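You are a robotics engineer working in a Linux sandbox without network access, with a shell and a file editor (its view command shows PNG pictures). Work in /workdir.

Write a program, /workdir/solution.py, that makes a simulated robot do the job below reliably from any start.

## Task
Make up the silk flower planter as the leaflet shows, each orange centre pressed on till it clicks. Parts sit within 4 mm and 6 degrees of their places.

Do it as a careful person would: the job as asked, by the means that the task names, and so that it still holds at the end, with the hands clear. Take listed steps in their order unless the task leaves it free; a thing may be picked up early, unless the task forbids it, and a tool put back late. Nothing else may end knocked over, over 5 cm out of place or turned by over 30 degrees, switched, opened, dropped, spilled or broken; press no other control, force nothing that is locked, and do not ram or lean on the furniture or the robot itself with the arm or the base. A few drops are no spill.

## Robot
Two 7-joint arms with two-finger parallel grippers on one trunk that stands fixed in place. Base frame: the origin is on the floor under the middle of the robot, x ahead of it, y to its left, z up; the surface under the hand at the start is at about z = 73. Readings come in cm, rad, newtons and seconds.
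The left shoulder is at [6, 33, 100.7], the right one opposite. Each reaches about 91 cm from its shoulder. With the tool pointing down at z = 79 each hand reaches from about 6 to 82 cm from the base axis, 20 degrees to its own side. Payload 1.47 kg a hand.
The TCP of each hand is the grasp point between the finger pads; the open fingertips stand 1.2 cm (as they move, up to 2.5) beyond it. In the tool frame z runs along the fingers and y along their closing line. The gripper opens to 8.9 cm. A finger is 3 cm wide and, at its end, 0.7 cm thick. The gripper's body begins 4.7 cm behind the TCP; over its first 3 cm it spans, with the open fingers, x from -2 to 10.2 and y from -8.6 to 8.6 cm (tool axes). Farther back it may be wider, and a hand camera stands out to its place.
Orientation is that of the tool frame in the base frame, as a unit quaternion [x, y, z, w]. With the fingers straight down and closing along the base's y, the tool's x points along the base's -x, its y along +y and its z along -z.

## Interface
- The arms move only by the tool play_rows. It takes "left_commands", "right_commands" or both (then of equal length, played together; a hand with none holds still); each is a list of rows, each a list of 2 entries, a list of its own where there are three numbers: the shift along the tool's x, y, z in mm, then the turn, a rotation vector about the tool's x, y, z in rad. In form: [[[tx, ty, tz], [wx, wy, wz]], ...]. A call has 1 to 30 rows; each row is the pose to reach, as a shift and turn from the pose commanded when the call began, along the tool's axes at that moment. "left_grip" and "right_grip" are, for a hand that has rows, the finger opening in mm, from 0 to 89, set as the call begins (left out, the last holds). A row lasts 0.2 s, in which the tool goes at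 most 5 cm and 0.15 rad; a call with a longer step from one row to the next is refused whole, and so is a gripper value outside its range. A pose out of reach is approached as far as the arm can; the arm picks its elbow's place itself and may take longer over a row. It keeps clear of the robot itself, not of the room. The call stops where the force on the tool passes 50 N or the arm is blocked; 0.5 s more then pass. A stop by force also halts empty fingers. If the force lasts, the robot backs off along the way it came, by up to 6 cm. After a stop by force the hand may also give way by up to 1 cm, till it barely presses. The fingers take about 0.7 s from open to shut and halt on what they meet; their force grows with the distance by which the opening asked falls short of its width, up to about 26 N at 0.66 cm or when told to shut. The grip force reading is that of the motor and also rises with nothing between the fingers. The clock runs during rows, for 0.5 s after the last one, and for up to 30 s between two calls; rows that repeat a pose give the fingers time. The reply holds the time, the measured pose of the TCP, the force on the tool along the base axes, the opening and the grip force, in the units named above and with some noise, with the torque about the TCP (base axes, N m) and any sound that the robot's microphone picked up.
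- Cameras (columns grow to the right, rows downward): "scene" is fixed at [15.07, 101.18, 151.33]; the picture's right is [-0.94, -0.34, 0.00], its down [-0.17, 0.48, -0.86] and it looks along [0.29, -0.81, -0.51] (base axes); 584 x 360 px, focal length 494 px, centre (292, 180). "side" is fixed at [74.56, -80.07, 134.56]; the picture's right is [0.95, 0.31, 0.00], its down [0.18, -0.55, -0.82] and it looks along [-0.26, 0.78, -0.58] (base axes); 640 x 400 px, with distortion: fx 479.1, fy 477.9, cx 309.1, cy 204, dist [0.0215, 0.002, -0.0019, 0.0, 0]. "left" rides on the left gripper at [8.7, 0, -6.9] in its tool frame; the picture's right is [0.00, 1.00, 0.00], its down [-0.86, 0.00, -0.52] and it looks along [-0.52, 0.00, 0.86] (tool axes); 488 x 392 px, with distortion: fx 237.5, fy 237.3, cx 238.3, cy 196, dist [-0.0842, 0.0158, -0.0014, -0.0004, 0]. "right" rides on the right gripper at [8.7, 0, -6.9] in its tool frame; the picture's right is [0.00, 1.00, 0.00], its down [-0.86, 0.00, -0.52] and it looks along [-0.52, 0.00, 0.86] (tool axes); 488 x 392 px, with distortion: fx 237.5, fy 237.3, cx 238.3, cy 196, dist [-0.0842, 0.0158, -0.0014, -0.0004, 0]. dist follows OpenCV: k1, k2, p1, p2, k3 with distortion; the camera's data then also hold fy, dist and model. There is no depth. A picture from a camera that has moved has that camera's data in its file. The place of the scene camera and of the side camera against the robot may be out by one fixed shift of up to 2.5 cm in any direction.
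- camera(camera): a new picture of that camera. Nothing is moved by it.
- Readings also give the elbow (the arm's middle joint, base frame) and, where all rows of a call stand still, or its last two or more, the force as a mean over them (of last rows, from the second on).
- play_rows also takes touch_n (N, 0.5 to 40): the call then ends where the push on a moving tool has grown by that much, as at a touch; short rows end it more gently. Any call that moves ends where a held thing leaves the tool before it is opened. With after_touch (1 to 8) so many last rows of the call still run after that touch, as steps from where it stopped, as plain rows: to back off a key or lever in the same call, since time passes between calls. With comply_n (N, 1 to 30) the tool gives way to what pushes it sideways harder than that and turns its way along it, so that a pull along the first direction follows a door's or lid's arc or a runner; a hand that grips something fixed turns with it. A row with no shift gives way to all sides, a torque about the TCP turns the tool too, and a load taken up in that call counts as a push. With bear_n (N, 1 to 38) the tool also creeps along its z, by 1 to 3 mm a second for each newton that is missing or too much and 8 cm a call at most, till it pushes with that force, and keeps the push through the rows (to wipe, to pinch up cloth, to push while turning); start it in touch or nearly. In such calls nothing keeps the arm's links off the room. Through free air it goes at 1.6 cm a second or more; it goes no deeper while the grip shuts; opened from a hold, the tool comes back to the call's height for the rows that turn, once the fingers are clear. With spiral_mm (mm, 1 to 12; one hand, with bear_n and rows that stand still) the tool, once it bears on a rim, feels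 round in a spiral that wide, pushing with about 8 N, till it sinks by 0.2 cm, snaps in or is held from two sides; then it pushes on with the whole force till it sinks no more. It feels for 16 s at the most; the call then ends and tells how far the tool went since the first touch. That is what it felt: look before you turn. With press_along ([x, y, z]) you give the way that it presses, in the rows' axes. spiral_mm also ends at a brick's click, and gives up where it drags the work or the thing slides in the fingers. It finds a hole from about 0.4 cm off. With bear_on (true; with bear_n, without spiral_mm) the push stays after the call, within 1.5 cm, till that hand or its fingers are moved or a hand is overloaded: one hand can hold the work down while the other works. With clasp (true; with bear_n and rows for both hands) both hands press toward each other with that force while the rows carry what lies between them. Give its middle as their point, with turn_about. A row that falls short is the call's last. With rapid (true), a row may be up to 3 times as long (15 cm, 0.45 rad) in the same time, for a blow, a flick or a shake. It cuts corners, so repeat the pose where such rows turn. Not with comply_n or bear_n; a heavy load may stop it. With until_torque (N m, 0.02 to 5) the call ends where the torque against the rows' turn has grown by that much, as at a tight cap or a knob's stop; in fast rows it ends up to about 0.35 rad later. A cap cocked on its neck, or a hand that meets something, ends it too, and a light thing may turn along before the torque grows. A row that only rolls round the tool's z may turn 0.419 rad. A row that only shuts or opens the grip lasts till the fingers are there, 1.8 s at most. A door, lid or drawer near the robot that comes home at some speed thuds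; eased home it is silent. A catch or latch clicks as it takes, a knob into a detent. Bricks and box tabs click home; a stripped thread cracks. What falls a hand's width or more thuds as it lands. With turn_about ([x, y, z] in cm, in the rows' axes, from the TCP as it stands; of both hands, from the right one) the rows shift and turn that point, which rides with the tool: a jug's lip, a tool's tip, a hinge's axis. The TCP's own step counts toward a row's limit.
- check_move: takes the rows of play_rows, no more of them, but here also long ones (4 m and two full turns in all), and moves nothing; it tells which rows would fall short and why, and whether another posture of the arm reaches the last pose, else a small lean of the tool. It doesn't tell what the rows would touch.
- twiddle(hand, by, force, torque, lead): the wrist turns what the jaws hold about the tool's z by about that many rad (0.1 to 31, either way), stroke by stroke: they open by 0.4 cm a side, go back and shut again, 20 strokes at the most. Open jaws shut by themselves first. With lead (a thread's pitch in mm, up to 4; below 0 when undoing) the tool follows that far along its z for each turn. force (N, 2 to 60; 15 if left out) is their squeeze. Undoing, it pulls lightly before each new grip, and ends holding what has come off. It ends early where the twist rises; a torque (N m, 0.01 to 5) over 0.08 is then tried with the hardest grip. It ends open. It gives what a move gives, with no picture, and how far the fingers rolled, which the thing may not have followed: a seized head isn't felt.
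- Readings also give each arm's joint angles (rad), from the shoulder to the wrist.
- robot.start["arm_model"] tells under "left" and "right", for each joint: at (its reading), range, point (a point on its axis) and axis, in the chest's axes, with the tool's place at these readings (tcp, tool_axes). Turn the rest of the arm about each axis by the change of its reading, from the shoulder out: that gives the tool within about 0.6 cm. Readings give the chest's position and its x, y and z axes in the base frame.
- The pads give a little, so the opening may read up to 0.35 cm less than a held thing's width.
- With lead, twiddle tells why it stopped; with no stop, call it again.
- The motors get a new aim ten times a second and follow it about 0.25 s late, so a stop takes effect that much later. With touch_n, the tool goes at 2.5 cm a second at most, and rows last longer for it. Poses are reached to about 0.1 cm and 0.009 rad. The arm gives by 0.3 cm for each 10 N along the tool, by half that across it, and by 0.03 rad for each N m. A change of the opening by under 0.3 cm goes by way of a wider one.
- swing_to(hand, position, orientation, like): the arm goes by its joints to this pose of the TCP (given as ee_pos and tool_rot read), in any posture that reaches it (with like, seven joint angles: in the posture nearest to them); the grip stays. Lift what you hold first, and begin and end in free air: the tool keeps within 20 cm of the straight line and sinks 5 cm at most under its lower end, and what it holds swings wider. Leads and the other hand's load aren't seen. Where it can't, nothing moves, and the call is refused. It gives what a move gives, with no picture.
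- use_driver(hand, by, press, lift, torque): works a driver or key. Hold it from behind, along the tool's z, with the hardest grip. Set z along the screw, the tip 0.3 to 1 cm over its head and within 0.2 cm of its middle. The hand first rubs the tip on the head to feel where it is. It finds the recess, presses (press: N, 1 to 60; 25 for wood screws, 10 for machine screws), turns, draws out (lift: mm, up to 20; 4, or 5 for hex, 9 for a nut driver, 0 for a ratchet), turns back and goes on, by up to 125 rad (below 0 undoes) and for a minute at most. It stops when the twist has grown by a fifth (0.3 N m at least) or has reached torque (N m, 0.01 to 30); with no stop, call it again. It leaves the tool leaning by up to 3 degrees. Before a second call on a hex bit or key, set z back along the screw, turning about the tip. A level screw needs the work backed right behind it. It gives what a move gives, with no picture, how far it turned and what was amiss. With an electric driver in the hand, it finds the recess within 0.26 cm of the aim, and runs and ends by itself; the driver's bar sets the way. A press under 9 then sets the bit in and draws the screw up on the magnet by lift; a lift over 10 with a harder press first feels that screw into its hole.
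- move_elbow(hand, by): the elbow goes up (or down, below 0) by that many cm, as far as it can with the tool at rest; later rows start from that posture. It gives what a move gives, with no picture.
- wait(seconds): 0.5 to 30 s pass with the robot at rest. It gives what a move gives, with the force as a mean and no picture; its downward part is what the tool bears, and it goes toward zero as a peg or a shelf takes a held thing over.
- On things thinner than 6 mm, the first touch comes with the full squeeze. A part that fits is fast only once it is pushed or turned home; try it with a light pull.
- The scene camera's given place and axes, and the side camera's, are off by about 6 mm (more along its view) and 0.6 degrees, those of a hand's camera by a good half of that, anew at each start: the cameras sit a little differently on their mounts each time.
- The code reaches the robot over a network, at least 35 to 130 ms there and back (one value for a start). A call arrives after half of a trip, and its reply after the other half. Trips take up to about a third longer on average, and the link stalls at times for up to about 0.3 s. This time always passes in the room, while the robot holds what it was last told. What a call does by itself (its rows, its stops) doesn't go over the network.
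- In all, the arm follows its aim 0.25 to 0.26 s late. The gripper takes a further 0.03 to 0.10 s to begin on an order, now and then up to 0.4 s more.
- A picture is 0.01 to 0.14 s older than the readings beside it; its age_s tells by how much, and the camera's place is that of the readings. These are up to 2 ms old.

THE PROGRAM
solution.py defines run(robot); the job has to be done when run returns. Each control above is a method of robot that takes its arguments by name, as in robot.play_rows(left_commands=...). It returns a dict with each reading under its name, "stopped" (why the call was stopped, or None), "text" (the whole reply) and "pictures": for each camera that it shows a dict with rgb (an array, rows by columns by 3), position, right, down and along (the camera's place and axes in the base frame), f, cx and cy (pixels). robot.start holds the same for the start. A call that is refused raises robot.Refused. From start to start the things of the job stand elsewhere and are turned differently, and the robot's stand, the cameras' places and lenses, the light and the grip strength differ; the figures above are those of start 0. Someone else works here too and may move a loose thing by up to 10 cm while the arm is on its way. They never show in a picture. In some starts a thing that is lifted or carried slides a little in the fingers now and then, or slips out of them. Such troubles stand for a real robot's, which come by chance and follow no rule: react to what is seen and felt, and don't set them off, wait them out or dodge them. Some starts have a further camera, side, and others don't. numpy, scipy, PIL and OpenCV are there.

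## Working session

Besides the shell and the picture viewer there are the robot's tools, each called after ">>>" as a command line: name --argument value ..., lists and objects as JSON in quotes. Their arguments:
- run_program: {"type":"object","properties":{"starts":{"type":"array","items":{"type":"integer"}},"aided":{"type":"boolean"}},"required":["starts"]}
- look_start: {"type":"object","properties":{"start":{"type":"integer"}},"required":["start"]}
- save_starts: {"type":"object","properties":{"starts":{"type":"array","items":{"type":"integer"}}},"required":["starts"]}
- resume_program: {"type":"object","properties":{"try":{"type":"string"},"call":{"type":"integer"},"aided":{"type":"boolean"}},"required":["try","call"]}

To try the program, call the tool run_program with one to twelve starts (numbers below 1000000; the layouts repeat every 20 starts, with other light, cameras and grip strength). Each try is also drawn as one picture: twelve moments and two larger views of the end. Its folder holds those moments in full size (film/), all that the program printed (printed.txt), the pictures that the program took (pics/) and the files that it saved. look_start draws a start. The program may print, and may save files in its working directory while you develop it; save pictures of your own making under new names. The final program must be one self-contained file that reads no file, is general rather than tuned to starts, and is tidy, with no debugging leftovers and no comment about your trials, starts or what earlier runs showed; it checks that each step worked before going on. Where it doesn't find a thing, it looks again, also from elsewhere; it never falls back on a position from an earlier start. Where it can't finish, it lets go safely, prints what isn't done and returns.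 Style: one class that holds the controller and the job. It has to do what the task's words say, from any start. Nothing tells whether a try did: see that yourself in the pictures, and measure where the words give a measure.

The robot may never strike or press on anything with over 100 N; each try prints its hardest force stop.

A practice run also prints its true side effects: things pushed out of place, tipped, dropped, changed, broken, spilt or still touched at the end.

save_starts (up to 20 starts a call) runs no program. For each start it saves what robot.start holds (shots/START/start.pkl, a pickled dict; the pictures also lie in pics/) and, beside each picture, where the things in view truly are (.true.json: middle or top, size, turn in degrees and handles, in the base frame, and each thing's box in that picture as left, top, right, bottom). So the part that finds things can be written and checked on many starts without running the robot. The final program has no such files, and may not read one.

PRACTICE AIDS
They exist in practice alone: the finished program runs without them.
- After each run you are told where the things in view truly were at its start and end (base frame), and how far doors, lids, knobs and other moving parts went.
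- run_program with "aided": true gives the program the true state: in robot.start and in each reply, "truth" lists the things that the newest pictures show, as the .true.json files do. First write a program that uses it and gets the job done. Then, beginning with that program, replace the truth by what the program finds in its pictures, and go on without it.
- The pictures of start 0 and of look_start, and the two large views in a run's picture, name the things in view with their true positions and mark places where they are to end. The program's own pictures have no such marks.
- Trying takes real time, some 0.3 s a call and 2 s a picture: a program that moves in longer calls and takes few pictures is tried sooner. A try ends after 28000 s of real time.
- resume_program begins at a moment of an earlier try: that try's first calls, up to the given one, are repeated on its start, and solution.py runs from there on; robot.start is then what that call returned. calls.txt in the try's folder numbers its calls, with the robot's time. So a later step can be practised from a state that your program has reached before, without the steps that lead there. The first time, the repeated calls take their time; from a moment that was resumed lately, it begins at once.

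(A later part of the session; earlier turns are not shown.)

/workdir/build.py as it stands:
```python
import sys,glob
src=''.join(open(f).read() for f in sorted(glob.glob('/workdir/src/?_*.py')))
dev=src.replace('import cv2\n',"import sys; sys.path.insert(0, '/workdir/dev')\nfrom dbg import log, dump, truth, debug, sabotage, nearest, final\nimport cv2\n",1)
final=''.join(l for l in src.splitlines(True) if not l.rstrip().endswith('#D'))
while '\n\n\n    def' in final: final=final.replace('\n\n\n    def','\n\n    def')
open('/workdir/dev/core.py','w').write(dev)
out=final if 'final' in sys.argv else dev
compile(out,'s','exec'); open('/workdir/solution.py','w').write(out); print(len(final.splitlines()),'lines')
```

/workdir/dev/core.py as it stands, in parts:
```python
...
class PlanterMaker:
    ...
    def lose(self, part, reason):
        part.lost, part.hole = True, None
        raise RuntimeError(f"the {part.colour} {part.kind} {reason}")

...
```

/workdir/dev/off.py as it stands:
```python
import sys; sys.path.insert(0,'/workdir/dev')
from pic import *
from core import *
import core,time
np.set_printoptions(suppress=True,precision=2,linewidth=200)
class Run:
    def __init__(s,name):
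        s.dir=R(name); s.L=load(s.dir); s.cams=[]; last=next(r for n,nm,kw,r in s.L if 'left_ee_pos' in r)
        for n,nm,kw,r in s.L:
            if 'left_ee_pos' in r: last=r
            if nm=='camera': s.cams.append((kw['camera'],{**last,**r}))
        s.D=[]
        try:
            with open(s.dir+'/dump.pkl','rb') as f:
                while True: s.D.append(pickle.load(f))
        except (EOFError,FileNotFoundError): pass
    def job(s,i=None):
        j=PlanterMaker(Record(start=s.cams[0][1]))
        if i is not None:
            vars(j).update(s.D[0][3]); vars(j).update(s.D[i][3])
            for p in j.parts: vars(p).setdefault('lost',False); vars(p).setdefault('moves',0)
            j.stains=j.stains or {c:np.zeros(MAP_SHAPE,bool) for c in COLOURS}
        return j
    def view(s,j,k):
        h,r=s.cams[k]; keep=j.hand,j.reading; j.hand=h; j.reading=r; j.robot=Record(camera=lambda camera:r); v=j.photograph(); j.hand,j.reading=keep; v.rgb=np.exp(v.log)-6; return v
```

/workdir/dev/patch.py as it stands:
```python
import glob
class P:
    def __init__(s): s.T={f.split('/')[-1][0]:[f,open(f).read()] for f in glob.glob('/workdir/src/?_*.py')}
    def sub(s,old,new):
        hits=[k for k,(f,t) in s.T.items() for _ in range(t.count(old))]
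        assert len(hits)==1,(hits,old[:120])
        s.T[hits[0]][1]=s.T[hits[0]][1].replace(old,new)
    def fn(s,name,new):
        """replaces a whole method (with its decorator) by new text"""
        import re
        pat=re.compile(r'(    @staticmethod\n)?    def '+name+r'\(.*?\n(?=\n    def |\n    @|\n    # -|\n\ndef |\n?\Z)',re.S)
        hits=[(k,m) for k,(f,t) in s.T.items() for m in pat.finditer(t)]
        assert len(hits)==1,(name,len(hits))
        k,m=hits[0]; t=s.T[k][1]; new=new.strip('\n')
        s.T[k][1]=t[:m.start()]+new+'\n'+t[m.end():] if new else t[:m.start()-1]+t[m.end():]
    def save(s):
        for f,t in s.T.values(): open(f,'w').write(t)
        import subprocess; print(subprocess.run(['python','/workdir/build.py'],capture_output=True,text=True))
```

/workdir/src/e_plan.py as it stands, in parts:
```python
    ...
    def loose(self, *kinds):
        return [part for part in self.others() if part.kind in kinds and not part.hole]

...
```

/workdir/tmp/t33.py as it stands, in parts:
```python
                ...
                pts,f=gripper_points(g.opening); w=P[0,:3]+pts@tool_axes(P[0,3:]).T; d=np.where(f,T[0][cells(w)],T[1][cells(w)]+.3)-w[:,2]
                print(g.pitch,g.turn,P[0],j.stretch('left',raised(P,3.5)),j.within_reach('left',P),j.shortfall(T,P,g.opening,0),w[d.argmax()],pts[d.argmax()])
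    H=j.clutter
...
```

View /workdir/tmp/a.png

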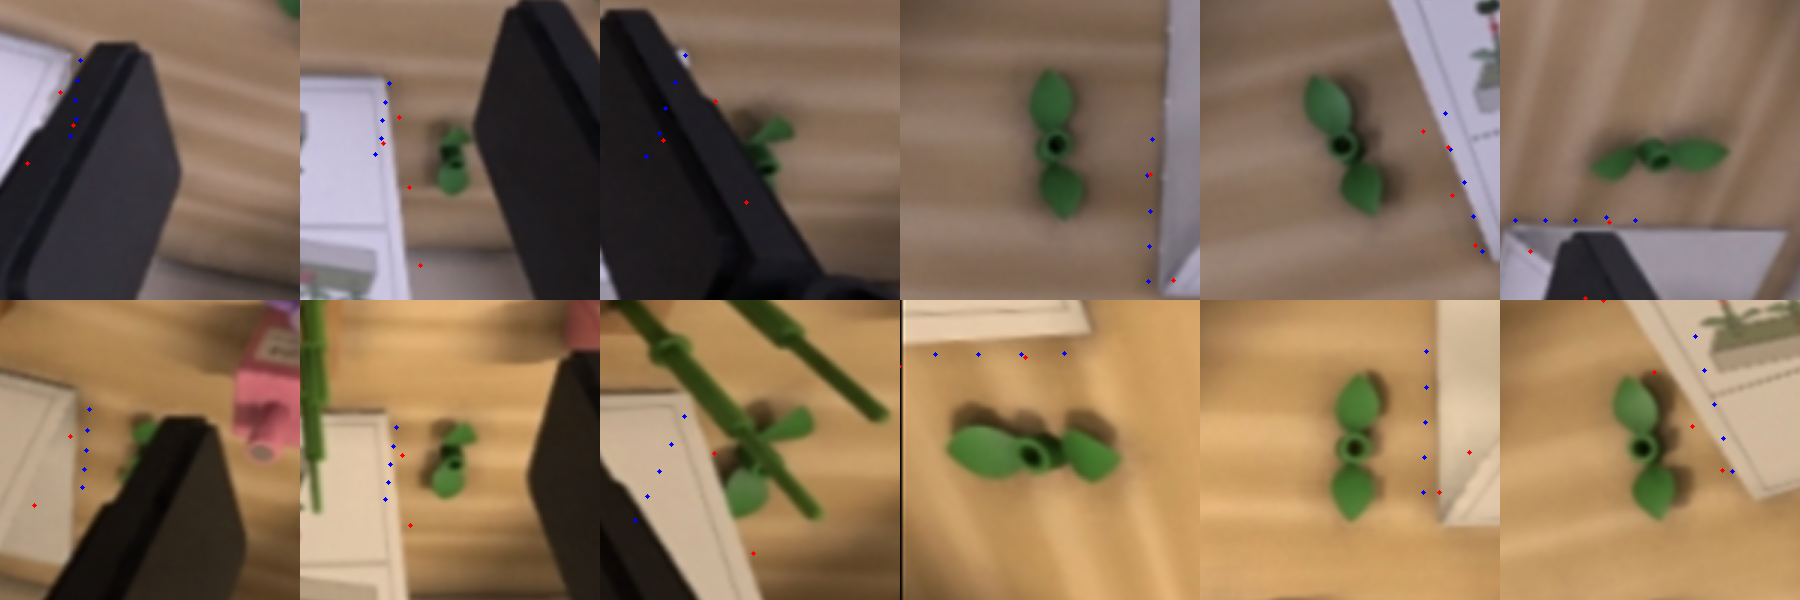

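```bash
cd /workdir; export OMP_NUM_THREADS=1 OPENBLAS_NUM_THREADS=1; cat > tmp/p33.py <<'E'
import sys; sys.path.insert(0,'/workdir/dev')
from patch import P
p=P()
p.sub('''            holds += [Record(pitch=pitch, turn=turn, width=2.3, opening=4.4, wing=2.7 * np.sign(pitch), aside=0.8 * np.sign(pitch),
                             cost=8 + abs(turn) / 12) for pitch in (31, -31, 45, -45) for turn in (0, 25, -25)]''',
'''            holds += [Record(pitch=pitch * end, turn=turn, width=2.4, opening=3.4 + abs(turn) / 50, wing=3.0 * end,
                             aside=0.8 * end, cost=8 + abs(turn) / 12)
                      for pitch, end, turn in product((31, 38, 45, 54), (1, -1), (0, 12, -12, 25, -25, 38, -38))]''')
p.save()
E
python tmp/p33.py; sed -i 's/^                print(g.pitch,g.turn/                if d.max()<1.5: print(g.pitch,g.turn/' tmp/t33.py;  python tmp/t33.py | grep -v '^[78]'
```

```text
CompletedProcess(args=['python', '/workdir/build.py'], returncode=0, stdout='1535 lines\n', stderr='')
016_start309 [81.4  25.16 73.02] 8.446971637714505
38 38 [ 77.81  24.97  76.08 330.45  38.     0.  ] [52.49] [ True] [0.38] [75.06 20.19 78.72] [-1.6  -5.52 -2.1 ]
-38 38 [ 77.9   25.13  76.08 150.45 -38.     0.  ] [52.57] [ True] [0.88] [75.15 20.35 78.72] [ 1.6   5.52 -2.1 ]
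45 38 [ 77.56  25.12  76.01 330.45  45.     0.  ] [51.] [ True] [0.63] [66.35 29.86 72.69] [10.9 -1.4 -6.2]
-45 38 [ 77.65  25.27  76.01 150.45 -45.     0.  ] [51.08] [ True] [-0.23] [77.17 23.15 73.26] [-1.5   2.08  2.4 ]
-54 25 [ 77.2   25.18  75.86 163.45 -54.     0.  ] [49.01] [ True] [0.92] [74.42 19.84 78.67] [ 1.6   5.91 -2.58]
-54 38 [ 77.34  25.45  75.86 150.45 -54.     0.  ] [49.78] [ True] [1.25] [62.5  37.93 85.35] [ -3.54  -3.54 -21.  ]
016_start330 [76.4  20.29 73.03] 178.3074403176247
31 0 [73.02 20.3  76.11 -1.69 31.    0.  ] [49.27] [ True] [-0.19] [73.05 22.   73.23] [1.5  1.7  2.47]
31 12 [ 73.01  20.39  76.11 346.31  31.     0.  ] [49.12] [False] [-0.21] [73.42 22.16 73.24] [1.5  1.82 2.45]
31 -12 [73.04 20.23 76.11 10.31 31.    0.  ] [49.95] [ True] [1.34] [74.45 15.67 78.27] [-1.6  -4.74 -1.55]
-31 0 [ 73.02  20.48  76.11 178.31 -31.     0.  ] [49.23] [ True] [0.57] [65.85 25.9  81.04] [-3.75 -5.2  -8.  ]
-31 12 [ 73.05  20.56  76.11 166.31 -31.     0.  ] [49.13] [ True] [-0.21] [72.6  18.8  73.24] [-1.5   1.82  2.45]
-31 -12 [ 73.01  20.4   76.11 190.31 -31.     0.  ] [49.88] [ True] [1.34] [74.42 15.84 78.27] [ 1.6   4.74 -1.55]
-31 38 [ 73.16  20.69  76.11 140.31 -31.     0.  ] [50.72] [ True] [1.27] [65.49 26.02 80.34] [-5.8   0.8  -8.42]
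38 -12 [72.75 20.17 76.09 10.31 38.    0.  ] [48.06] [ True] [0.4] [74.18 16.6  77.71] [-1.6  -3.77 -0.8 ]
-38 -12 [ 72.72  20.35  76.09 190.31 -38.     0.  ] [47.99] [ True] [0.2] [74.08 16.31 77.9 ] [ 1.6   4.22 -1.05]
45 -12 [72.47 20.12 76.02 10.31 45.    0.  ] [46.6] [ True] [0.63] [60.82 16.58 72.7 ] [10.9 -1.4 -6.2]
45 -25 [72.55 19.92 76.02 23.31 45.    0.  ] [48.27] [ True] [1.49] [74.38 14.84 78.62] [-1.6  -5.39 -2.08]
-45 -12 [ 72.44  20.3   76.02 190.31 -45.     0.  ] [46.52] [ True] [-0.2] [73.42 18.63 73.23] [-1.5   1.82  2.45]
-45 -25 [ 72.48  20.09  76.02 203.31 -45.     0.  ] [48.15] [ True] [1.34] [74.42 15.62 78.27] [ 1.6   4.87 -1.58]
-54 -25 [ 72.15  19.95  75.88 203.31 -54.     0.  ] [46.93] [ True] [0.45] [73.51 15.79 77.15] [ 0.8   4.35 -1.08]
```

```bash
cd /workdir; export OMP_NUM_THREADS=1 OPENBLAS_NUM_THREADS=1; cat > tmp/p34.py <<'E'
import sys; sys.path.insert(0,'/workdir/dev')
from patch import P
p=P()
p.sub('''        raise RuntimeError(f"no way was found to take a {kind} to its place")''','''        return self.lose(loose[0], "could not be taken to its place")''')
p.save()
E
python tmp/p34.py; python dev/lint.py;  python dev/dry.py '016_start3[03]' 0 > tmp/o0 2>&1 & python dev/dry.py '016_start3[03]' 1 > tmp/o1 2>&1; wait; cat tmp/o0 tmp/o1; cat dev/cfg.json
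```

```text
CompletedProcess(args=['python', '/workdir/build.py'], returncode=0, stdout='1535 lines\n', stderr='')
undefined self. set() unused methods set()
undefined names set() unused set()
long lines [1250]
016_start309 The planter is made up.
   bow:r0 ste:r8 ste:l8 ste:l8 lea:r0 lea:l24T* lea:r0 lea:l-45W38* lea:l0 cal:r0 cal:l0 cal:l8 lar:r8 lar:r-8 lar:r0 sma:r0 sma:r0 sma:r0 cen:l0 cen:r0 cen:r0 72 s 25 62.5
016_start330 The planter is made up.
   bow:l0 ste:r8 ste:r8 ste:l0 lea:r0 lea:r0 lea:l31* lea:l0 cal:r0 cal:r0 cal:r0 lar:r24 lar:r0 lar:r0 sma:r-16 sma:r0 sma:r0 cen:r0 cen:r0 cen:r0 68 s 24 63.3
{"p":{},"each":1,"tilt":[15,45]}
```

>>> run_program --starts '[329,350,371,393,465,507,439,526,542,561,574,592]' --aided true

```text
start 329: the program ran to its end; ended at 248 s after 184 calls; force stops 0; side effects: none; picture: runs/018_start329/film.png
truly, at the start (base frame, cm): flower planter middle [59.3, -1.0, 75.4], turned -90.0 degrees; flower stem middle [47.4, 19.1, 80.0], turned -63.0 degrees; leaf pair middle [48.6, 2.7, 73.7], turned -31.0 degrees; flower calyx middle [52.2, 29.8, 73.5], turned 138.0 degrees; large pink petal cup middle [72.8, -28.8, 74.0], turned -180.0 degrees; small pink petal cup middle [65.2, -30.5, 74.0], turned 125.0 degrees; flower stem middle [50.8, 20.9, 80.0], turned -63.0 degrees; leaf pair middle [81.4, 25.2, 73.7], turned 8.0 degrees; flower calyx middle [60.7, 17.9, 73.5], turned -48.0 degrees; large yellow petal cup middle [47.9, -13.2, 74.0], turned -148.0 degrees; small yellow petal cup middle [52.1, -22.5, 74.0], turned 123.0 degrees; flower stem middle [54.1, 22.6, 80.0], turned -63.0 degrees; leaf pair middle [60.4, 31.4, 73.7], turned 10.0 degrees; flower calyx middle [35.4, 18.7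, 73.5], turned -170.0 degrees; large purple petal cup middle [66.1, -18.7, 74.0], turned -97.0 degrees; small purple petal cup middle [42.5, -23.5, 74.0], turned -98.0 degrees
truly, at the end (base frame, cm): flower planter middle [59.3, -1.0, 75.4], turned -90.0 degrees; flower stem middle [47.4, 19.1, 80.0], turned -63.0 degrees; leaf pair middle [48.6, 2.7, 73.7], turned -31.0 degrees; flower calyx middle [52.2, 29.8, 73.5], turned 138.0 degrees; large pink petal cup middle [72.8, -28.8, 74.0], turned -180.0 degrees; small pink petal cup middle [65.2, -30.5, 74.0], turned 125.0 degrees; flower stem middle [50.8, 20.9, 80.0], turned -63.0 degrees; leaf pair middle [81.4, 25.2, 73.7], turned 8.0 degrees; flower calyx middle [60.7, 17.9, 73.5], turned -48.0 degrees; large yellow petal cup middle [47.9, -13.2, 74.0], turned -148.0 degrees; small yellow petal cup middle [52.1, -22.5, 74.0], turned 123.0 degrees; flower stem middle [54.1, 22.6, 80.0], turned -63.0 degrees; leaf pair middle [60.4, 31.4, 73.7], turned 10.0 degrees; flower calyx middle [35.4, 18.7, 73.5], turned -170.0 degrees; large purple petal cup middle [66.1, -18.7, 74.0], turned -97.0 degrees; small purple petal cup middle [42.5, -23.5, 74.0], turned -98.0 degrees
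Stopped because not all the parts were found. Steps not done: bow, stem, leaf, calyx, large, small, centre.

start 350: the program ran to its end; ended at 1361 s after 772 calls; force stops 0; side effects: none; picture: runs/018_start350/film.png
truly, at the start (base frame, cm): flower planter middle [59.4, -8.8, 75.4], turned -91.0 degrees; flower stem middle [57.4, 9.0, 80.0], turned -90.0 degrees; leaf pair middle [46.3, 18.1, 73.7], turned 108.0 degrees; flower calyx middle [37.8, 18.1, 73.5], turned 73.0 degrees; large pink petal cup middle [64.6, -29.2, 74.0], turned -150.0 degrees; small pink petal cup middle [37.8, -36.2, 74.0], turned -112.0 degrees; flower stem middle [61.2, 9.0, 80.0], turned -90.0 degrees; leaf pair middle [56.0, 16.6, 73.7], turned 10.0 degrees; flower calyx middle [38.9, 10.4, 73.5], turned 134.0 degrees; large yellow petal cup middle [80.6, -33.2, 74.0], turned 59.0 degrees; small yellow petal cup middle [48.6, -5.0, 74.0], turned 89.0 degrees; flower stem middle [65.0, 9.0, 80.0], turned -90.0 degrees; leaf pair middle [76.4, 20.3, 73.7], turned -2.0 degrees; flower calyx middle [48.9, -17.2, 73.5], turned -83.0 degrees; large purple petal cup middle [47.2, -25.2, 74.0], turned 98.0 degrees; small purple petal cup middle [56.3, -26.2, 74.0], turned 30.0 degrees
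truly, at the end (base frame, cm): flower planter middle [59.4, -8.8, 75.4], turned -91.0 degrees; flower stem middle [60.1, -17.6, 81.0], turned -98.0 degrees; leaf pair middle [60.4, -8.9, 80.8], turned 57.0 degrees; flower calyx middle [60.4, -9.0, 84.7], turned 77.0 degrees; large pink petal cup middle [58.6, 1.8, 80.0], turned -164.0 degrees; small pink petal cup middle [37.8, -36.2, 74.0], turned -112.0 degrees; flower stem middle [60.5, -0.1, 81.0], turned -100.0 degrees; leaf pair middle [60.0, -17.7, 80.8], turned -52.0 degrees; flower calyx middle [60.1, -17.6, 84.6], turned 142.0 degrees; large yellow petal cup middle [58.6, -6.2, 80.0], turned 115.0 degrees; small yellow petal cup middle [48.6, -5.0, 74.0], turned 89.0 degrees; flower stem middle [60.3, -8.9, 81.0], turned -84.0 degrees; leaf pair middle [60.5, -0.1, 80.8], turned -117.0 degrees; flower calyx middle [60.5, -0.1, 84.7], turned -87.0 degrees; large purple petal cup middle [61.0, -14.0, 78.8], turned 53.0 degrees; small purple petal cup middle [56.3, -26.2, 74.0], turned 30.0 degrees
Stopped because the purple large could not be taken to its place. Steps not done: large, small, centre.

start 371: the program ran to its end; ended at 1064 s after 647 calls; force stops 0; side effects: none; picture: runs/018_start371/film.png
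truly, at the start (base frame, cm): flower planter middle [54.3, 4.0, 75.4], turned -90.0 degrees; flower stem middle [54.0, 22.0, 80.0], turned -87.0 degrees; leaf pair middle [44.1, 10.4, 73.7], turned -130.0 degrees; flower calyx middle [44.0, 19.6, 73.5], turned -149.0 degrees; large pink petal cup middle [40.5, -5.9, 74.0], turned 115.0 degrees; small pink petal cup middle [30.3, -20.5, 74.0], turned -160.0 degrees; flower stem middle [57.8, 22.2, 80.0], turned -87.0 degrees; leaf pair middle [33.9, 16.0, 73.7], turned -147.0 degrees; flower calyx middle [33.7, 26.2, 73.5], turned -49.0 degrees; large yellow petal cup middle [48.4, -16.9, 74.0], turned -155.0 degrees; small yellow petal cup middle [63.1, 10.4, 74.0], turned 31.0 degrees; flower stem middle [61.6, 22.4, 80.0], turned -87.0 degrees; leaf pair middle [67.4, 34.0, 73.7], turned 79.0 degrees; flower calyx middle [32.4, 36.8, 73.5], turned -54.0 degrees; large purple petal cup middle [60.9, -15.3, 74.0], turned 15.0 degrees; small purple petal cup middle [45.8, -25.5, 74.0], turned -155.0 degrees
truly, at the end (base frame, cm): flower planter middle [54.3, 4.0, 75.4], turned -90.0 degrees; flower stem middle [55.1, 12.8, 81.0], turned -81.0 degrees; leaf pair middle [55.1, 12.7, 80.8], turned -90.0 degrees; flower calyx middle [55.1, -4.8, 84.6], turned -169.0 degrees; large pink petal cup middle [55.1, 12.7, 86.1], turned 85.0 degrees; small pink petal cup middle [55.1, 12.8, 86.9], turned -179.0 degrees; flower stem middle [55.1, 4.0, 81.0], turned -78.0 degrees; leaf pair middle [55.1, 4.0, 80.8], turned -91.0 degrees; flower calyx middle [55.1, 12.8, 84.6], turned -48.0 degrees; large yellow petal cup middle [55.0, 4.0, 86.1], turned -145.0 degrees; small yellow petal cup middle [55.1, 3.9, 86.9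], turned 47.0 degrees; flower stem middle [55.1, -4.8, 81.0], turned -86.0 degrees; leaf pair middle [55.1, -4.8, 80.8], turned 91.0 degrees; flower calyx middle [55.1, 3.9, 84.6], turned -84.0 degrees; large purple petal cup middle [55.1, -4.8, 86.1], turned 25.0 degrees; small purple petal cup middle [55.1, -4.8, 86.9], turned -132.0 degrees
The planter is made up.

start 393: the program ran to its end; ended at 810 s after 491 calls; force stops 0; side effects: none; picture: runs/018_start393/film.png
truly, at the start (base frame, cm): flower planter middle [53.1, 7.1, 75.4], turned -100.0 degrees; flower stem middle [47.4, 24.0, 80.0], turned -90.0 degrees; leaf pair middle [42.9, 32.5, 73.7], turned -101.0 degrees; flower calyx middle [24.9, 12.4, 73.5], turned -147.0 degrees; large pink petal cup middle [32.1, -7.2, 74.0], turned -76.0 degrees; small pink petal cup middle [35.5, 1.6, 74.0], turned -152.0 degrees; flower stem middle [51.2, 24.0, 80.0], turned -90.0 degrees; leaf pair middle [54.0, 31.4, 73.7], turned 175.0 degrees; flower calyx middle [34.0, 21.0, 73.5], turned -47.0 degrees; large yellow petal cup middle [40.9, 16.8, 74.0], turned -1.0 degrees; small yellow petal cup middle [26.1, 0.9, 74.0], turned -80.0 degrees; flower stem middle [55.0, 24.0, 80.0], turned -90.0 degrees; leaf pair middle [70.5, 29.9, 73.7], turned 139.0 degrees; flower calyx middle [32.5, 34.4, 73.5], turned 65.0 degrees; large purple petal cup middle [54.4, -12.8, 74.0], turned 69.0 degrees; small purple petal cup middle [28.1, -21.5, 74.0], turned 102.0 degrees
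truly, at the end (base frame, cm): flower planter middle [52.9, 6.9, 75.4], turned -100.0 degrees; flower stem middle [47.4, 24.0, 80.0], turned -90.0 degrees; leaf pair middle [42.9, 32.5, 73.7], turned -101.0 degrees; flower calyx middle [24.9, 12.4, 73.5], turned -147.0 degrees; large pink petal cup middle [32.1, -7.2, 74.0], turned -76.0 degrees; small pink petal cup middle [35.5, 1.6, 74.0], turned -152.0 degrees; flower stem middle [51.2, 24.0, 80.0], turned -90.0 degrees; leaf pair middle [54.0, 31.4, 73.7], turned 175.0 degrees; flower calyx middle [34.0, 21.0, 73.5], turned -47.0 degrees; large yellow petal cup middle [40.9, 16.8, 74.0], turned -1.0 degrees; small yellow petal cup middle [26.1, 0.9, 74.0], turned -80.0 degrees; flower stem middle [55.0, 24.0, 80.0], turned -90.0 degrees; leaf pair middle [70.5, 29.9, 73.7], turned 139.0 degrees; flower calyx middle [32.5, 34.4, 73.5], turned 65.0 degrees; large purple petal cup middle [54.4, -12.8, 74.0], turned 69.0 degrees; small purple petal cup middle [28.1, -21.5, 74.0], turned 102.0 degrees
Stopped because the red bow is lost. Steps not done: bow, stem, leaf, calyx, large, small, centre.

start 465: the program ran to its end; ended at 1065 s after 641 calls; force stops 0; side effects: none; picture: runs/018_start465/film.png
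truly, at the start (base frame, cm): flower planter middle [59.8, -5.3, 75.4], turned -92.0 degrees; flower stem middle [55.0, 12.1, 80.0], turned -94.0 degrees; leaf pair middle [34.7, 1.5, 73.7], turned -19.0 degrees; flower calyx middle [45.4, 21.1, 73.5], turned 88.0 degrees; large pink petal cup middle [38.2, -12.0, 74.0], turned -8.0 degrees; small pink petal cup middle [46.2, -33.7, 74.0], turned -73.0 degrees; flower stem middle [58.8, 11.8, 80.0], turned -94.0 degrees; leaf pair middle [61.7, 24.4, 73.7], turned 20.0 degrees; flower calyx middle [36.9, 14.3, 73.5], turned 46.0 degrees; large yellow petal cup middle [59.2, -29.6, 74.0], turned -163.0 degrees; small yellow petal cup middle [36.7, -24.9, 74.0], turned 75.0 degrees; flower stem middle [62.6, 11.5, 80.0], turned -94.0 degrees; leaf pair middle [77.8, 24.8, 73.7], turned -122.0 degrees; flower calyx middle [43.7, 9.6, 73.5], turned 0.0 degrees; large purple petal cup middle [49.2, -8.8, 74.0], turned -33.0 degrees; small purple petal cup middle [65.2, -21.8, 74.0], turned -2.0 degrees
truly, at the end (base frame, cm): flower planter middle [59.8, -5.3, 75.4], turned -92.0 degrees; flower stem middle [60.9, 3.4, 81.0], turned -94.0 degrees; leaf pair middle [60.6, -5.4, 80.8], turned -92.0 degrees; flower calyx middle [60.6, -5.4, 84.6], turned 89.0 degrees; large pink petal cup middle [61.0, 3.4, 86.1], turned -8.0 degrees; small pink petal cup middle [60.9, 3.4, 86.9], turned -77.0 degrees; flower stem middle [60.6, -5.4, 81.0], turned -80.0 degrees; leaf pair middle [60.3, -14.1, 80.8], turned 88.0 degrees; flower calyx middle [60.3, -14.1, 84.6], turned 47.0 degrees; large yellow petal cup middle [60.6, -5.4, 86.1], turned 155.0 degrees; small yellow petal cup middle [60.6, -5.4, 86.9], turned 77.0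 degrees; flower stem middle [60.3, -14.1, 81.0], turned 6.0 degrees; leaf pair middle [61.0, 3.5, 80.8], turned 89.0 degrees; flower calyx middle [60.9, 3.4, 84.6], turned 3.0 degrees; large purple petal cup middle [60.2, -14.1, 86.1], turned -63.0 degrees; small purple petal cup middle [60.3, -14.1, 86.9], turned 80.0 degrees
The planter is made up.

start 507: the program ran to its end; ended at 1548 s after 935 calls; force stops 1, the hardest at 50 N; side effects: none; picture: runs/018_start507/film.png
truly, at the start (base frame, cm): flower planter middle [66.7, -2.0, 75.4], turned 90.0 degrees; flower stem middle [59.6, 26.5, 80.0], turned -91.0 degrees; leaf pair middle [41.3, 35.9, 73.7], turned 34.0 degrees; flower calyx middle [57.2, 14.4, 73.5], turned -42.0 degrees; large pink petal cup middle [59.4, -22.0, 74.0], turned 127.0 degrees; small pink petal cup middle [46.0, -26.8, 74.0], turned 79.0 degrees; flower stem middle [63.4, 26.5, 80.0], turned -91.0 degrees; leaf pair middle [63.3, 35.9, 73.7], turned 19.0 degrees; flower calyx middle [49.9, 5.5, 73.5], turned 88.0 degrees; large yellow petal cup middle [52.0, -7.4, 74.0], turned -23.0 degrees; small yellow petal cup middle [41.4, 3.2, 74.0], turned -132.0 degrees; flower stem middle [67.2, 26.4, 80.0], turned -91.0 degrees; leaf pair middle [75.7, 32.1, 73.7], turned -51.0 degrees; flower calyx middle [51.3, 33.3, 73.5], turned 8.0 degrees; large purple petal cup middle [71.5, -24.6, 74.0], turned 63.0 degrees; small purple petal cup middle [41.2, -10.4, 74.0], turned -151.0 degrees
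truly, at the end (base frame, cm): flower planter middle [66.7, -2.0, 75.4], turned 90.0 degrees; flower stem middle [66.0, -10.8, 81.0], turned -118.0 degrees; leaf pair middle [65.9, -2.0, 80.8], turned -90.0 degrees; flower calyx middle [65.9, 6.8, 84.6], turned -33.0 degrees; large pink petal cup middle [51.0, 7.5, 74.0], turned -174.0 degrees; small pink petal cup middle [46.0, -26.8, 74.0], turned 79.0 degrees; flower stem middle [65.9, -2.0, 81.0], turned -101.0 degrees; leaf pair middle [66.0, -10.9, 80.8], turned 91.0 degrees; flower calyx middle [65.9, -10.8, 84.6], turned 129.0 degrees; large yellow petal cup middle [51.1, -12.0, 74.0], turned -48.0 degrees; small yellow petal cup middle [41.4, 3.2, 74.0], turned -132.0 degrees; flower stem middle [65.8, 6.8, 81.0], turned -90.0 degrees; leaf pair middle [65.9, 6.8, 80.8], turned -90.0 degrees; flower calyx middle [65.9, -2.0, 84.6], turned -132.0 degrees; large purple petal cup middle [57.2, 3.2, 74.0], turned -175.0 degrees; small purple petal cup middle [41.2, -10.4, 74.0], turned -151.0 degrees
Stopped because the large would not go into its place. Steps not done: large, small, centre.

start 439: the program ran to its end; ended at 786 s after 486 calls; force stops 0; side effects: none; picture: runs/018_start439/film.png
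truly, at the start (base frame, cm): flower planter middle [59.5, 2.3, 75.4], turned -90.0 degrees; flower stem middle [57.4, 19.0, 80.0], turned -90.0 degrees; leaf pair middle [74.5, 29.7, 73.7], turned -133.0 degrees; flower calyx middle [68.7, 12.5, 73.5], turned -13.0 degrees; large pink petal cup middle [55.4, -19.9, 74.0], turned -96.0 degrees; small pink petal cup middle [50.0, -6.2, 74.0], turned 81.0 degrees; flower stem middle [61.2, 19.0, 80.0], turned -90.0 degrees; leaf pair middle [42.1, 32.8, 73.7], turned -16.0 degrees; flower calyx middle [35.6, 18.7, 73.5], turned -33.0 degrees; large yellow petal cup middle [44.9, -19.4, 74.0], turned -107.0 degrees; small yellow petal cup middle [49.1, 0.9, 74.0], turned 113.0 degrees; flower stem middle [65.0, 19.0, 80.0], turned -90.0 degrees; leaf pair middle [67.1, 29.0, 73.7], turned -80.0 degrees; flower calyx middle [46.5, 25.0, 73.5], turned -24.0 degrees; large purple petal cup middle [41.3, -9.5, 74.0], turned 82.0 degrees; small purple petal cup middle [72.2, -31.8, 74.0], turned 52.0 degrees
truly, at the end (base frame, cm): flower planter middle [59.5, 2.3, 75.4], turned -90.0 degrees; flower stem middle [60.2, 11.2, 81.0], turned -84.0 degrees; leaf pair middle [60.2, 2.4, 80.8], turned -90.0 degrees; flower calyx middle [60.3, 2.4, 84.6], turned -33.0 degrees; large pink petal cup middle [60.2, 11.1, 86.1], turned -66.0 degrees; small pink petal cup middle [60.2, 11.2, 86.9], turned 99.0 degrees; flower stem middle [60.3, 2.3, 81.0], turned -111.0 degrees; leaf pair middle [60.2, 11.2, 80.8], turned -91.0 degrees; flower calyx middle [60.2, 11.1, 84.6], turned -34.0 degrees; large yellow petal cup middle [60.3, 2.3, 86.1], turned -87.0 degrees; small yellow petal cup middle [60.3, 2.4, 86.9], turned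 93.0 degrees; flower stem middle [60.3, -6.5, 81.0], turned -61.0 degrees; leaf pair middle [60.3, -6.5, 80.8], turned -90.0 degrees; flower calyx middle [60.3, -6.4, 84.6], turned -54.0 degrees; large purple petal cup middle [60.3, -6.5, 86.1], turned 112.0 degrees; small purple petal cup middle [60.3, -6.5, 86.9], turned 70.0 degrees
The planter is made up.

start 526: the program ran to its end; ended at 1038 s after 648 calls; force stops 0; side effects: none; picture: runs/018_start526/film.png
truly, at the start (base frame, cm): flower planter middle [54.3, 4.0, 75.4], turned -90.0 degrees; flower stem middle [51.0, 23.5, 80.0], turned -72.0 degrees; leaf pair middle [40.8, 11.4, 73.7], turned -179.0 degrees; flower calyx middle [40.3, 31.1, 73.5], turned 168.0 degrees; large pink petal cup middle [41.5, -2.2, 74.0], turned 160.0 degrees; small pink petal cup middle [62.9, -15.2, 74.0], turned 11.0 degrees; flower stem middle [54.6, 24.7, 80.0], turned -72.0 degrees; leaf pair middle [64.7, 25.5, 73.7], turned -89.0 degrees; flower calyx middle [32.7, 37.5, 73.5], turned 18.0 degrees; large yellow petal cup middle [51.9, -22.3, 74.0], turned 172.0 degrees; small yellow petal cup middle [34.0, 22.5, 74.0], turned -36.0 degrees; flower stem middle [58.2, 25.9, 80.0], turned -72.0 degrees; leaf pair middle [55.4, 35.1, 73.7], turned -18.0 degrees; flower calyx middle [41.4, 6.2, 73.5], turned 60.0 degrees; large purple petal cup middle [63.5, -4.3, 74.0], turned 0.0 degrees; small purple petal cup middle [30.8, 4.0, 74.0], turned -31.0 degrees
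truly, at the end (base frame, cm): flower planter middle [54.3, 4.0, 75.4], turned -90.0 degrees; flower stem middle [55.1, 12.8, 81.0], turned -72.0 degrees; leaf pair middle [55.1, 3.9, 80.8], turned -89.0 degrees; flower calyx middle [55.1, 12.8, 84.6], turned 170.0 degrees; large pink petal cup middle [55.1, 12.8, 86.1], turned 130.0 degrees; small pink petal cup middle [55.1, 12.8, 86.9], turned 3.0 degrees; flower stem middle [55.1, 4.0, 81.0], turned -68.0 degrees; leaf pair middle [55.1, 12.7, 80.8], turned -90.0 degrees; large yellow petal cup middle [55.1, 3.9, 86.1], turned 172.0 degrees; small yellow petal cup middle [55.1, 3.9, 86.9], turned -36.0 degrees; flower stem middle [55.1, -4.8, 81.0], turned -72.0 degrees; leaf pair middle [55.1, -4.9, 80.8], turned -90.0 degrees; flower calyx middle [55.1, 4.0, 84.6], turned 29.0 degrees; large purple petal cup middle [55.1, -4.9, 86.1], turned -49.0 degrees; small purple petal cup middle [55.1, -4.8, 86.9], turned -34.0 degrees; bow pick middle [51.7, -0.4, 77.5], turned 89.0 degrees
The planter is made up.

start 542: the program ran to its end; ended at 905 s after 507 calls; force stops 0; side effects: none; picture: runs/018_start542/film.png
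truly, at the start (base frame, cm): flower planter middle [49.8, -8.9, 75.4], turned -90.0 degrees; flower stem middle [50.5, 12.9, 80.0], turned -87.0 degrees; leaf pair middle [28.4, -0.8, 73.7], turned 93.0 degrees; flower calyx middle [37.4, 16.1, 73.5], turned 67.0 degrees; large pink petal cup middle [42.7, -27.6, 74.0], turned 91.0 degrees; small pink petal cup middle [30.1, -27.7, 74.0], turned -83.0 degrees; flower stem middle [54.3, 13.1, 80.0], turned -87.0 degrees; leaf pair middle [50.0, 21.7, 73.7], turned -116.0 degrees; flower calyx middle [25.3, 12.9, 73.5], turned -68.0 degrees; large yellow petal cup middle [39.6, -15.6, 74.0], turned -101.0 degrees; small yellow petal cup middle [37.4, -4.7, 74.0], turned 114.0 degrees; flower stem middle [58.1, 13.2, 80.0], turned -87.0 degrees; leaf pair middle [66.7, 23.1, 73.7], turned -21.0 degrees; flower calyx middle [42.3, 26.2, 73.5], turned -167.0 degrees; large purple petal cup middle [57.0, -28.0, 74.0], turned 175.0 degrees; small purple petal cup middle [58.5, -5.1, 74.0], turned 38.0 degrees
truly, at the end (base frame, cm): flower planter middle [49.8, -8.9, 75.4], turned -90.0 degrees; flower stem middle [50.7, -9.0, 81.0], turned -88.0 degrees; leaf pair middle [50.7, -9.0, 80.8], turned 90.0 degrees; flower calyx middle [50.6, -17.8, 84.6], turned 67.0 degrees; large pink petal cup middle [50.6, -0.2, 86.1], turned -121.0 degrees; small pink petal cup middle [50.7, -0.2, 86.9], turned -86.0 degrees; flower stem middle [50.6, -17.8, 81.0], turned -87.0 degrees; leaf pair middle [50.6, -17.8, 80.8], turned -90.0 degrees; flower calyx middle [50.7, -9.0, 84.6], turned -68.0 degrees; large yellow petal cup middle [50.7, -9.0, 86.1], turned -141.0 degrees; small yellow petal cup middle [50.7, -9.0, 86.9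], turned 113.0 degrees; flower stem middle [50.6, -0.2, 81.0], turned -81.0 degrees; leaf pair middle [50.7, -0.2, 80.8], turned -91.0 degrees; flower calyx middle [50.6, -0.2, 84.6], turned 174.0 degrees; large purple petal cup middle [50.6, -17.8, 86.1], turned 145.0 degrees; small purple petal cup middle [50.6, -17.8, 86.9], turned 16.0 degrees
The planter is made up.

start 561: the program ran to its end; ended at 1056 s after 641 calls; force stops 0; side effects: none; picture: runs/018_start561/film.png
truly, at the start (base frame, cm): flower planter middle [68.0, -5.0, 75.4], turned -96.0 degrees; flower stem middle [67.4, 14.7, 80.0], turned -100.0 degrees; leaf pair middle [79.4, 23.3, 73.7], turned 166.0 degrees; flower calyx middle [55.7, -8.3, 73.5], turned 115.0 degrees; large pink petal cup middle [68.1, -26.9, 74.0], turned -98.0 degrees; small pink petal cup middle [77.0, -23.3, 74.0], turned -162.0 degrees; flower stem middle [71.2, 14.0, 80.0], turned -100.0 degrees; leaf pair middle [67.0, 24.1, 73.7], turned -142.0 degrees; flower calyx middle [46.8, -19.8, 73.5], turned 118.0 degrees; large yellow petal cup middle [60.0, -33.4, 74.0], turned -88.0 degrees; small yellow petal cup middle [56.9, -18.3, 74.0], turned 21.0 degrees; flower stem middle [74.9, 13.4, 80.0], turned -100.0 degrees; leaf pair middle [49.5, 23.3, 73.7], turned -122.0 degrees; flower calyx middle [57.3, 27.7, 73.5], turned -129.0 degrees; large purple petal cup middle [81.1, -38.1, 74.0], turned 12.0 degrees; small purple petal cup middle [47.4, -30.9, 74.0], turned 65.0 degrees
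truly, at the end (base frame, cm): flower planter middle [68.0, -5.0, 75.4], turned -96.0 degrees; flower stem middle [67.9, -13.8, 81.0], turned -130.0 degrees; leaf pair middle [67.9, -13.8, 80.8], turned -95.0 degrees; flower calyx middle [68.8, -5.1, 84.6], turned 143.0 degrees; large pink petal cup middle [69.7, 3.6, 86.1], turned -75.0 degrees; small pink petal cup middle [69.7, 3.7, 86.9], turned -147.0 degrees; flower stem middle [68.8, -5.1, 81.0], turned -109.0 degrees; leaf pair middle [68.8, -5.0, 80.8], turned 83.0 degrees; flower calyx middle [69.7, 3.7, 84.6], turned 107.0 degrees; large yellow petal cup middle [68.7, -5.1, 86.1], turned -97.0 degrees; small yellow petal cup middle [68.7, -5.1, 86.9], turned 20.0 degrees; flower stem middle [69.7, 3.7, 81.0], turned -120.0 degrees; leaf pair middle [69.7, 3.6, 80.8], turned -97.0 degrees; flower calyx middle [67.9, -13.8, 84.6], turned 161.0 degrees; large purple petal cup middle [67.8, -13.8, 86.1], turned 12.0 degrees; small purple petal cup middle [67.8, -13.8, 86.9], turned 65.0 degrees
The planter is made up.

start 574: the program ran to its end; ended at 882 s after 532 calls; force stops 0; side effects: none; picture: runs/018_start574/film.png
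truly, at the start (base frame, cm): flower planter middle [54.3, -2.3, 75.4], turned 98.0 degrees; flower stem middle [46.0, 18.9, 80.0], turned -101.0 degrees; leaf pair middle [31.0, 26.7, 73.7], turned 94.0 degrees; flower calyx middle [30.0, 17.5, 73.5], turned -61.0 degrees; large pink petal cup middle [28.7, -28.9, 74.0], turned -66.0 degrees; small pink petal cup middle [48.0, -26.3, 74.0], turned 143.0 degrees; flower stem middle [49.8, 18.2, 80.0], turned -101.0 degrees; leaf pair middle [51.3, 29.1, 73.7], turned -78.0 degrees; flower calyx middle [29.1, -0.4, 73.5], turned 16.0 degrees; large yellow petal cup middle [26.2, -9.3, 74.0], turned -152.0 degrees; small yellow petal cup middle [36.8, -18.2, 74.0], turned -33.0 degrees; flower stem middle [53.5, 17.5, 80.0], turned -101.0 degrees; leaf pair middle [40.1, 31.2, 73.7], turned 20.0 degrees; flower calyx middle [33.0, 11.2, 73.5], turned 14.0 degrees; large purple petal cup middle [38.5, -5.7, 74.0], turned 103.0 degrees; small purple petal cup middle [59.1, -33.0, 74.0], turned -50.0 degrees
truly, at the end (base frame, cm): flower planter middle [54.3, -2.3, 75.4], turned 98.0 degrees; flower stem middle [52.4, 6.3, 81.0], turned -100.0 degrees; leaf pair middle [54.7, -11.2, 80.8], turned -82.0 degrees; flower calyx middle [54.7, -11.2, 84.6], turned -60.0 degrees; large pink petal cup middle [54.7, -11.2, 86.1], turned -67.0 degrees; small pink petal cup middle [54.7, -11.2, 86.9], turned 139.0 degrees; flower stem middle [54.7, -11.2, 81.0], turned -100.0 degrees; leaf pair middle [53.5, -2.5, 80.8], turned -82.0 degrees; flower calyx middle [52.4, 6.3, 84.6], turned 15.0 degrees; large yellow petal cup middle [53.6, -2.4, 86.1], turned -161.0 degrees; small yellow petal cup middle [53.6, -2.4,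 86.9], turned -35.0 degrees; flower stem middle [53.5, -2.4, 81.0], turned -111.0 degrees; leaf pair middle [52.3, 6.3, 80.8], turned -82.0 degrees; flower calyx middle [53.6, -2.4, 84.6], turned 14.0 degrees; large purple petal cup middle [52.3, 6.3, 86.1], turned 92.0 degrees; small purple petal cup middle [52.3, 6.3, 86.9], turned -47.0 degrees
The planter is made up.

start 592: the program ran to its end; ended at 943 s after 566 calls; force stops 0; side effects: none; picture: runs/018_start592/film.png
truly, at the start (base frame, cm): flower planter middle [56.7, 2.1, 75.4], turned -83.0 degrees; flower stem middle [61.1, 23.1, 80.0], turned -106.0 degrees; leaf pair middle [53.7, 33.2, 73.7], turned -117.0 degrees; flower calyx middle [35.5, 24.4, 73.5], turned 6.0 degrees; large pink petal cup middle [73.9, -25.2, 74.0], turned -117.0 degrees; small pink petal cup middle [46.7, -22.2, 74.0], turned 1.0 degrees; flower stem middle [64.8, 22.0, 80.0], turned -106.0 degrees; leaf pair middle [69.9, 33.7, 73.7], turned -102.0 degrees; flower calyx middle [43.6, 35.0, 73.5], turned 38.0 degrees; large yellow petal cup middle [68.2, -5.0, 74.0], turned 171.0 degrees; small yellow petal cup middle [45.7, 8.9, 74.0], turned 171.0 degrees; flower stem middle [68.4, 21.0, 80.0], turned -106.0 degrees; leaf pair middle [44.9, 17.7, 73.7], turned 155.0 degrees; flower calyx middle [47.3, 0.4, 73.5], turned -71.0 degrees; large purple petal cup middle [67.5, -13.4, 74.0], turned -173.0 degrees; small purple petal cup middle [39.9, -21.2, 74.0], turned 22.0 degrees
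truly, at the end (base frame, cm): flower planter middle [56.7, 2.1, 75.4], turned -83.0 degrees; flower stem middle [58.6, -6.5, 81.0], turned 134.0 degrees; leaf pair middle [56.4, 11.0, 80.8], turned -84.0 degrees; flower calyx middle [57.4, 2.2, 84.6], turned 4.0 degrees; large pink petal cup middle [56.3, 10.9, 86.1], turned -97.0 degrees; small pink petal cup middle [56.4, 10.9, 86.9], turned 2.0 degrees; flower stem middle [56.4, 10.9, 81.0], turned -95.0 degrees; leaf pair middle [57.5, 2.3, 80.8], turned -83.0 degrees; flower calyx middle [58.5, -6.5, 84.6], turned -3.0 degrees; large yellow petal cup middle [57.5, 2.3, 86.1], turned 152.0 degrees; small yellow petal cup middle [57.5, 2.2, 86.9], turned 137.0 degrees; flower stem middle [57.5, 2.3, 81.0], turned -113.0 degrees; leaf pair middle [58.6, -6.5, 80.8], turned 97.0 degrees; flower calyx middle [56.4, 10.9, 84.6], turned -71.0 degrees; large purple petal cup middle [58.5, -6.5, 86.1], turned -163.0 degrees; small purple petal cup middle [58.5, -6.5, 86.9], turned 21.0 degrees
The planter is made up.
```

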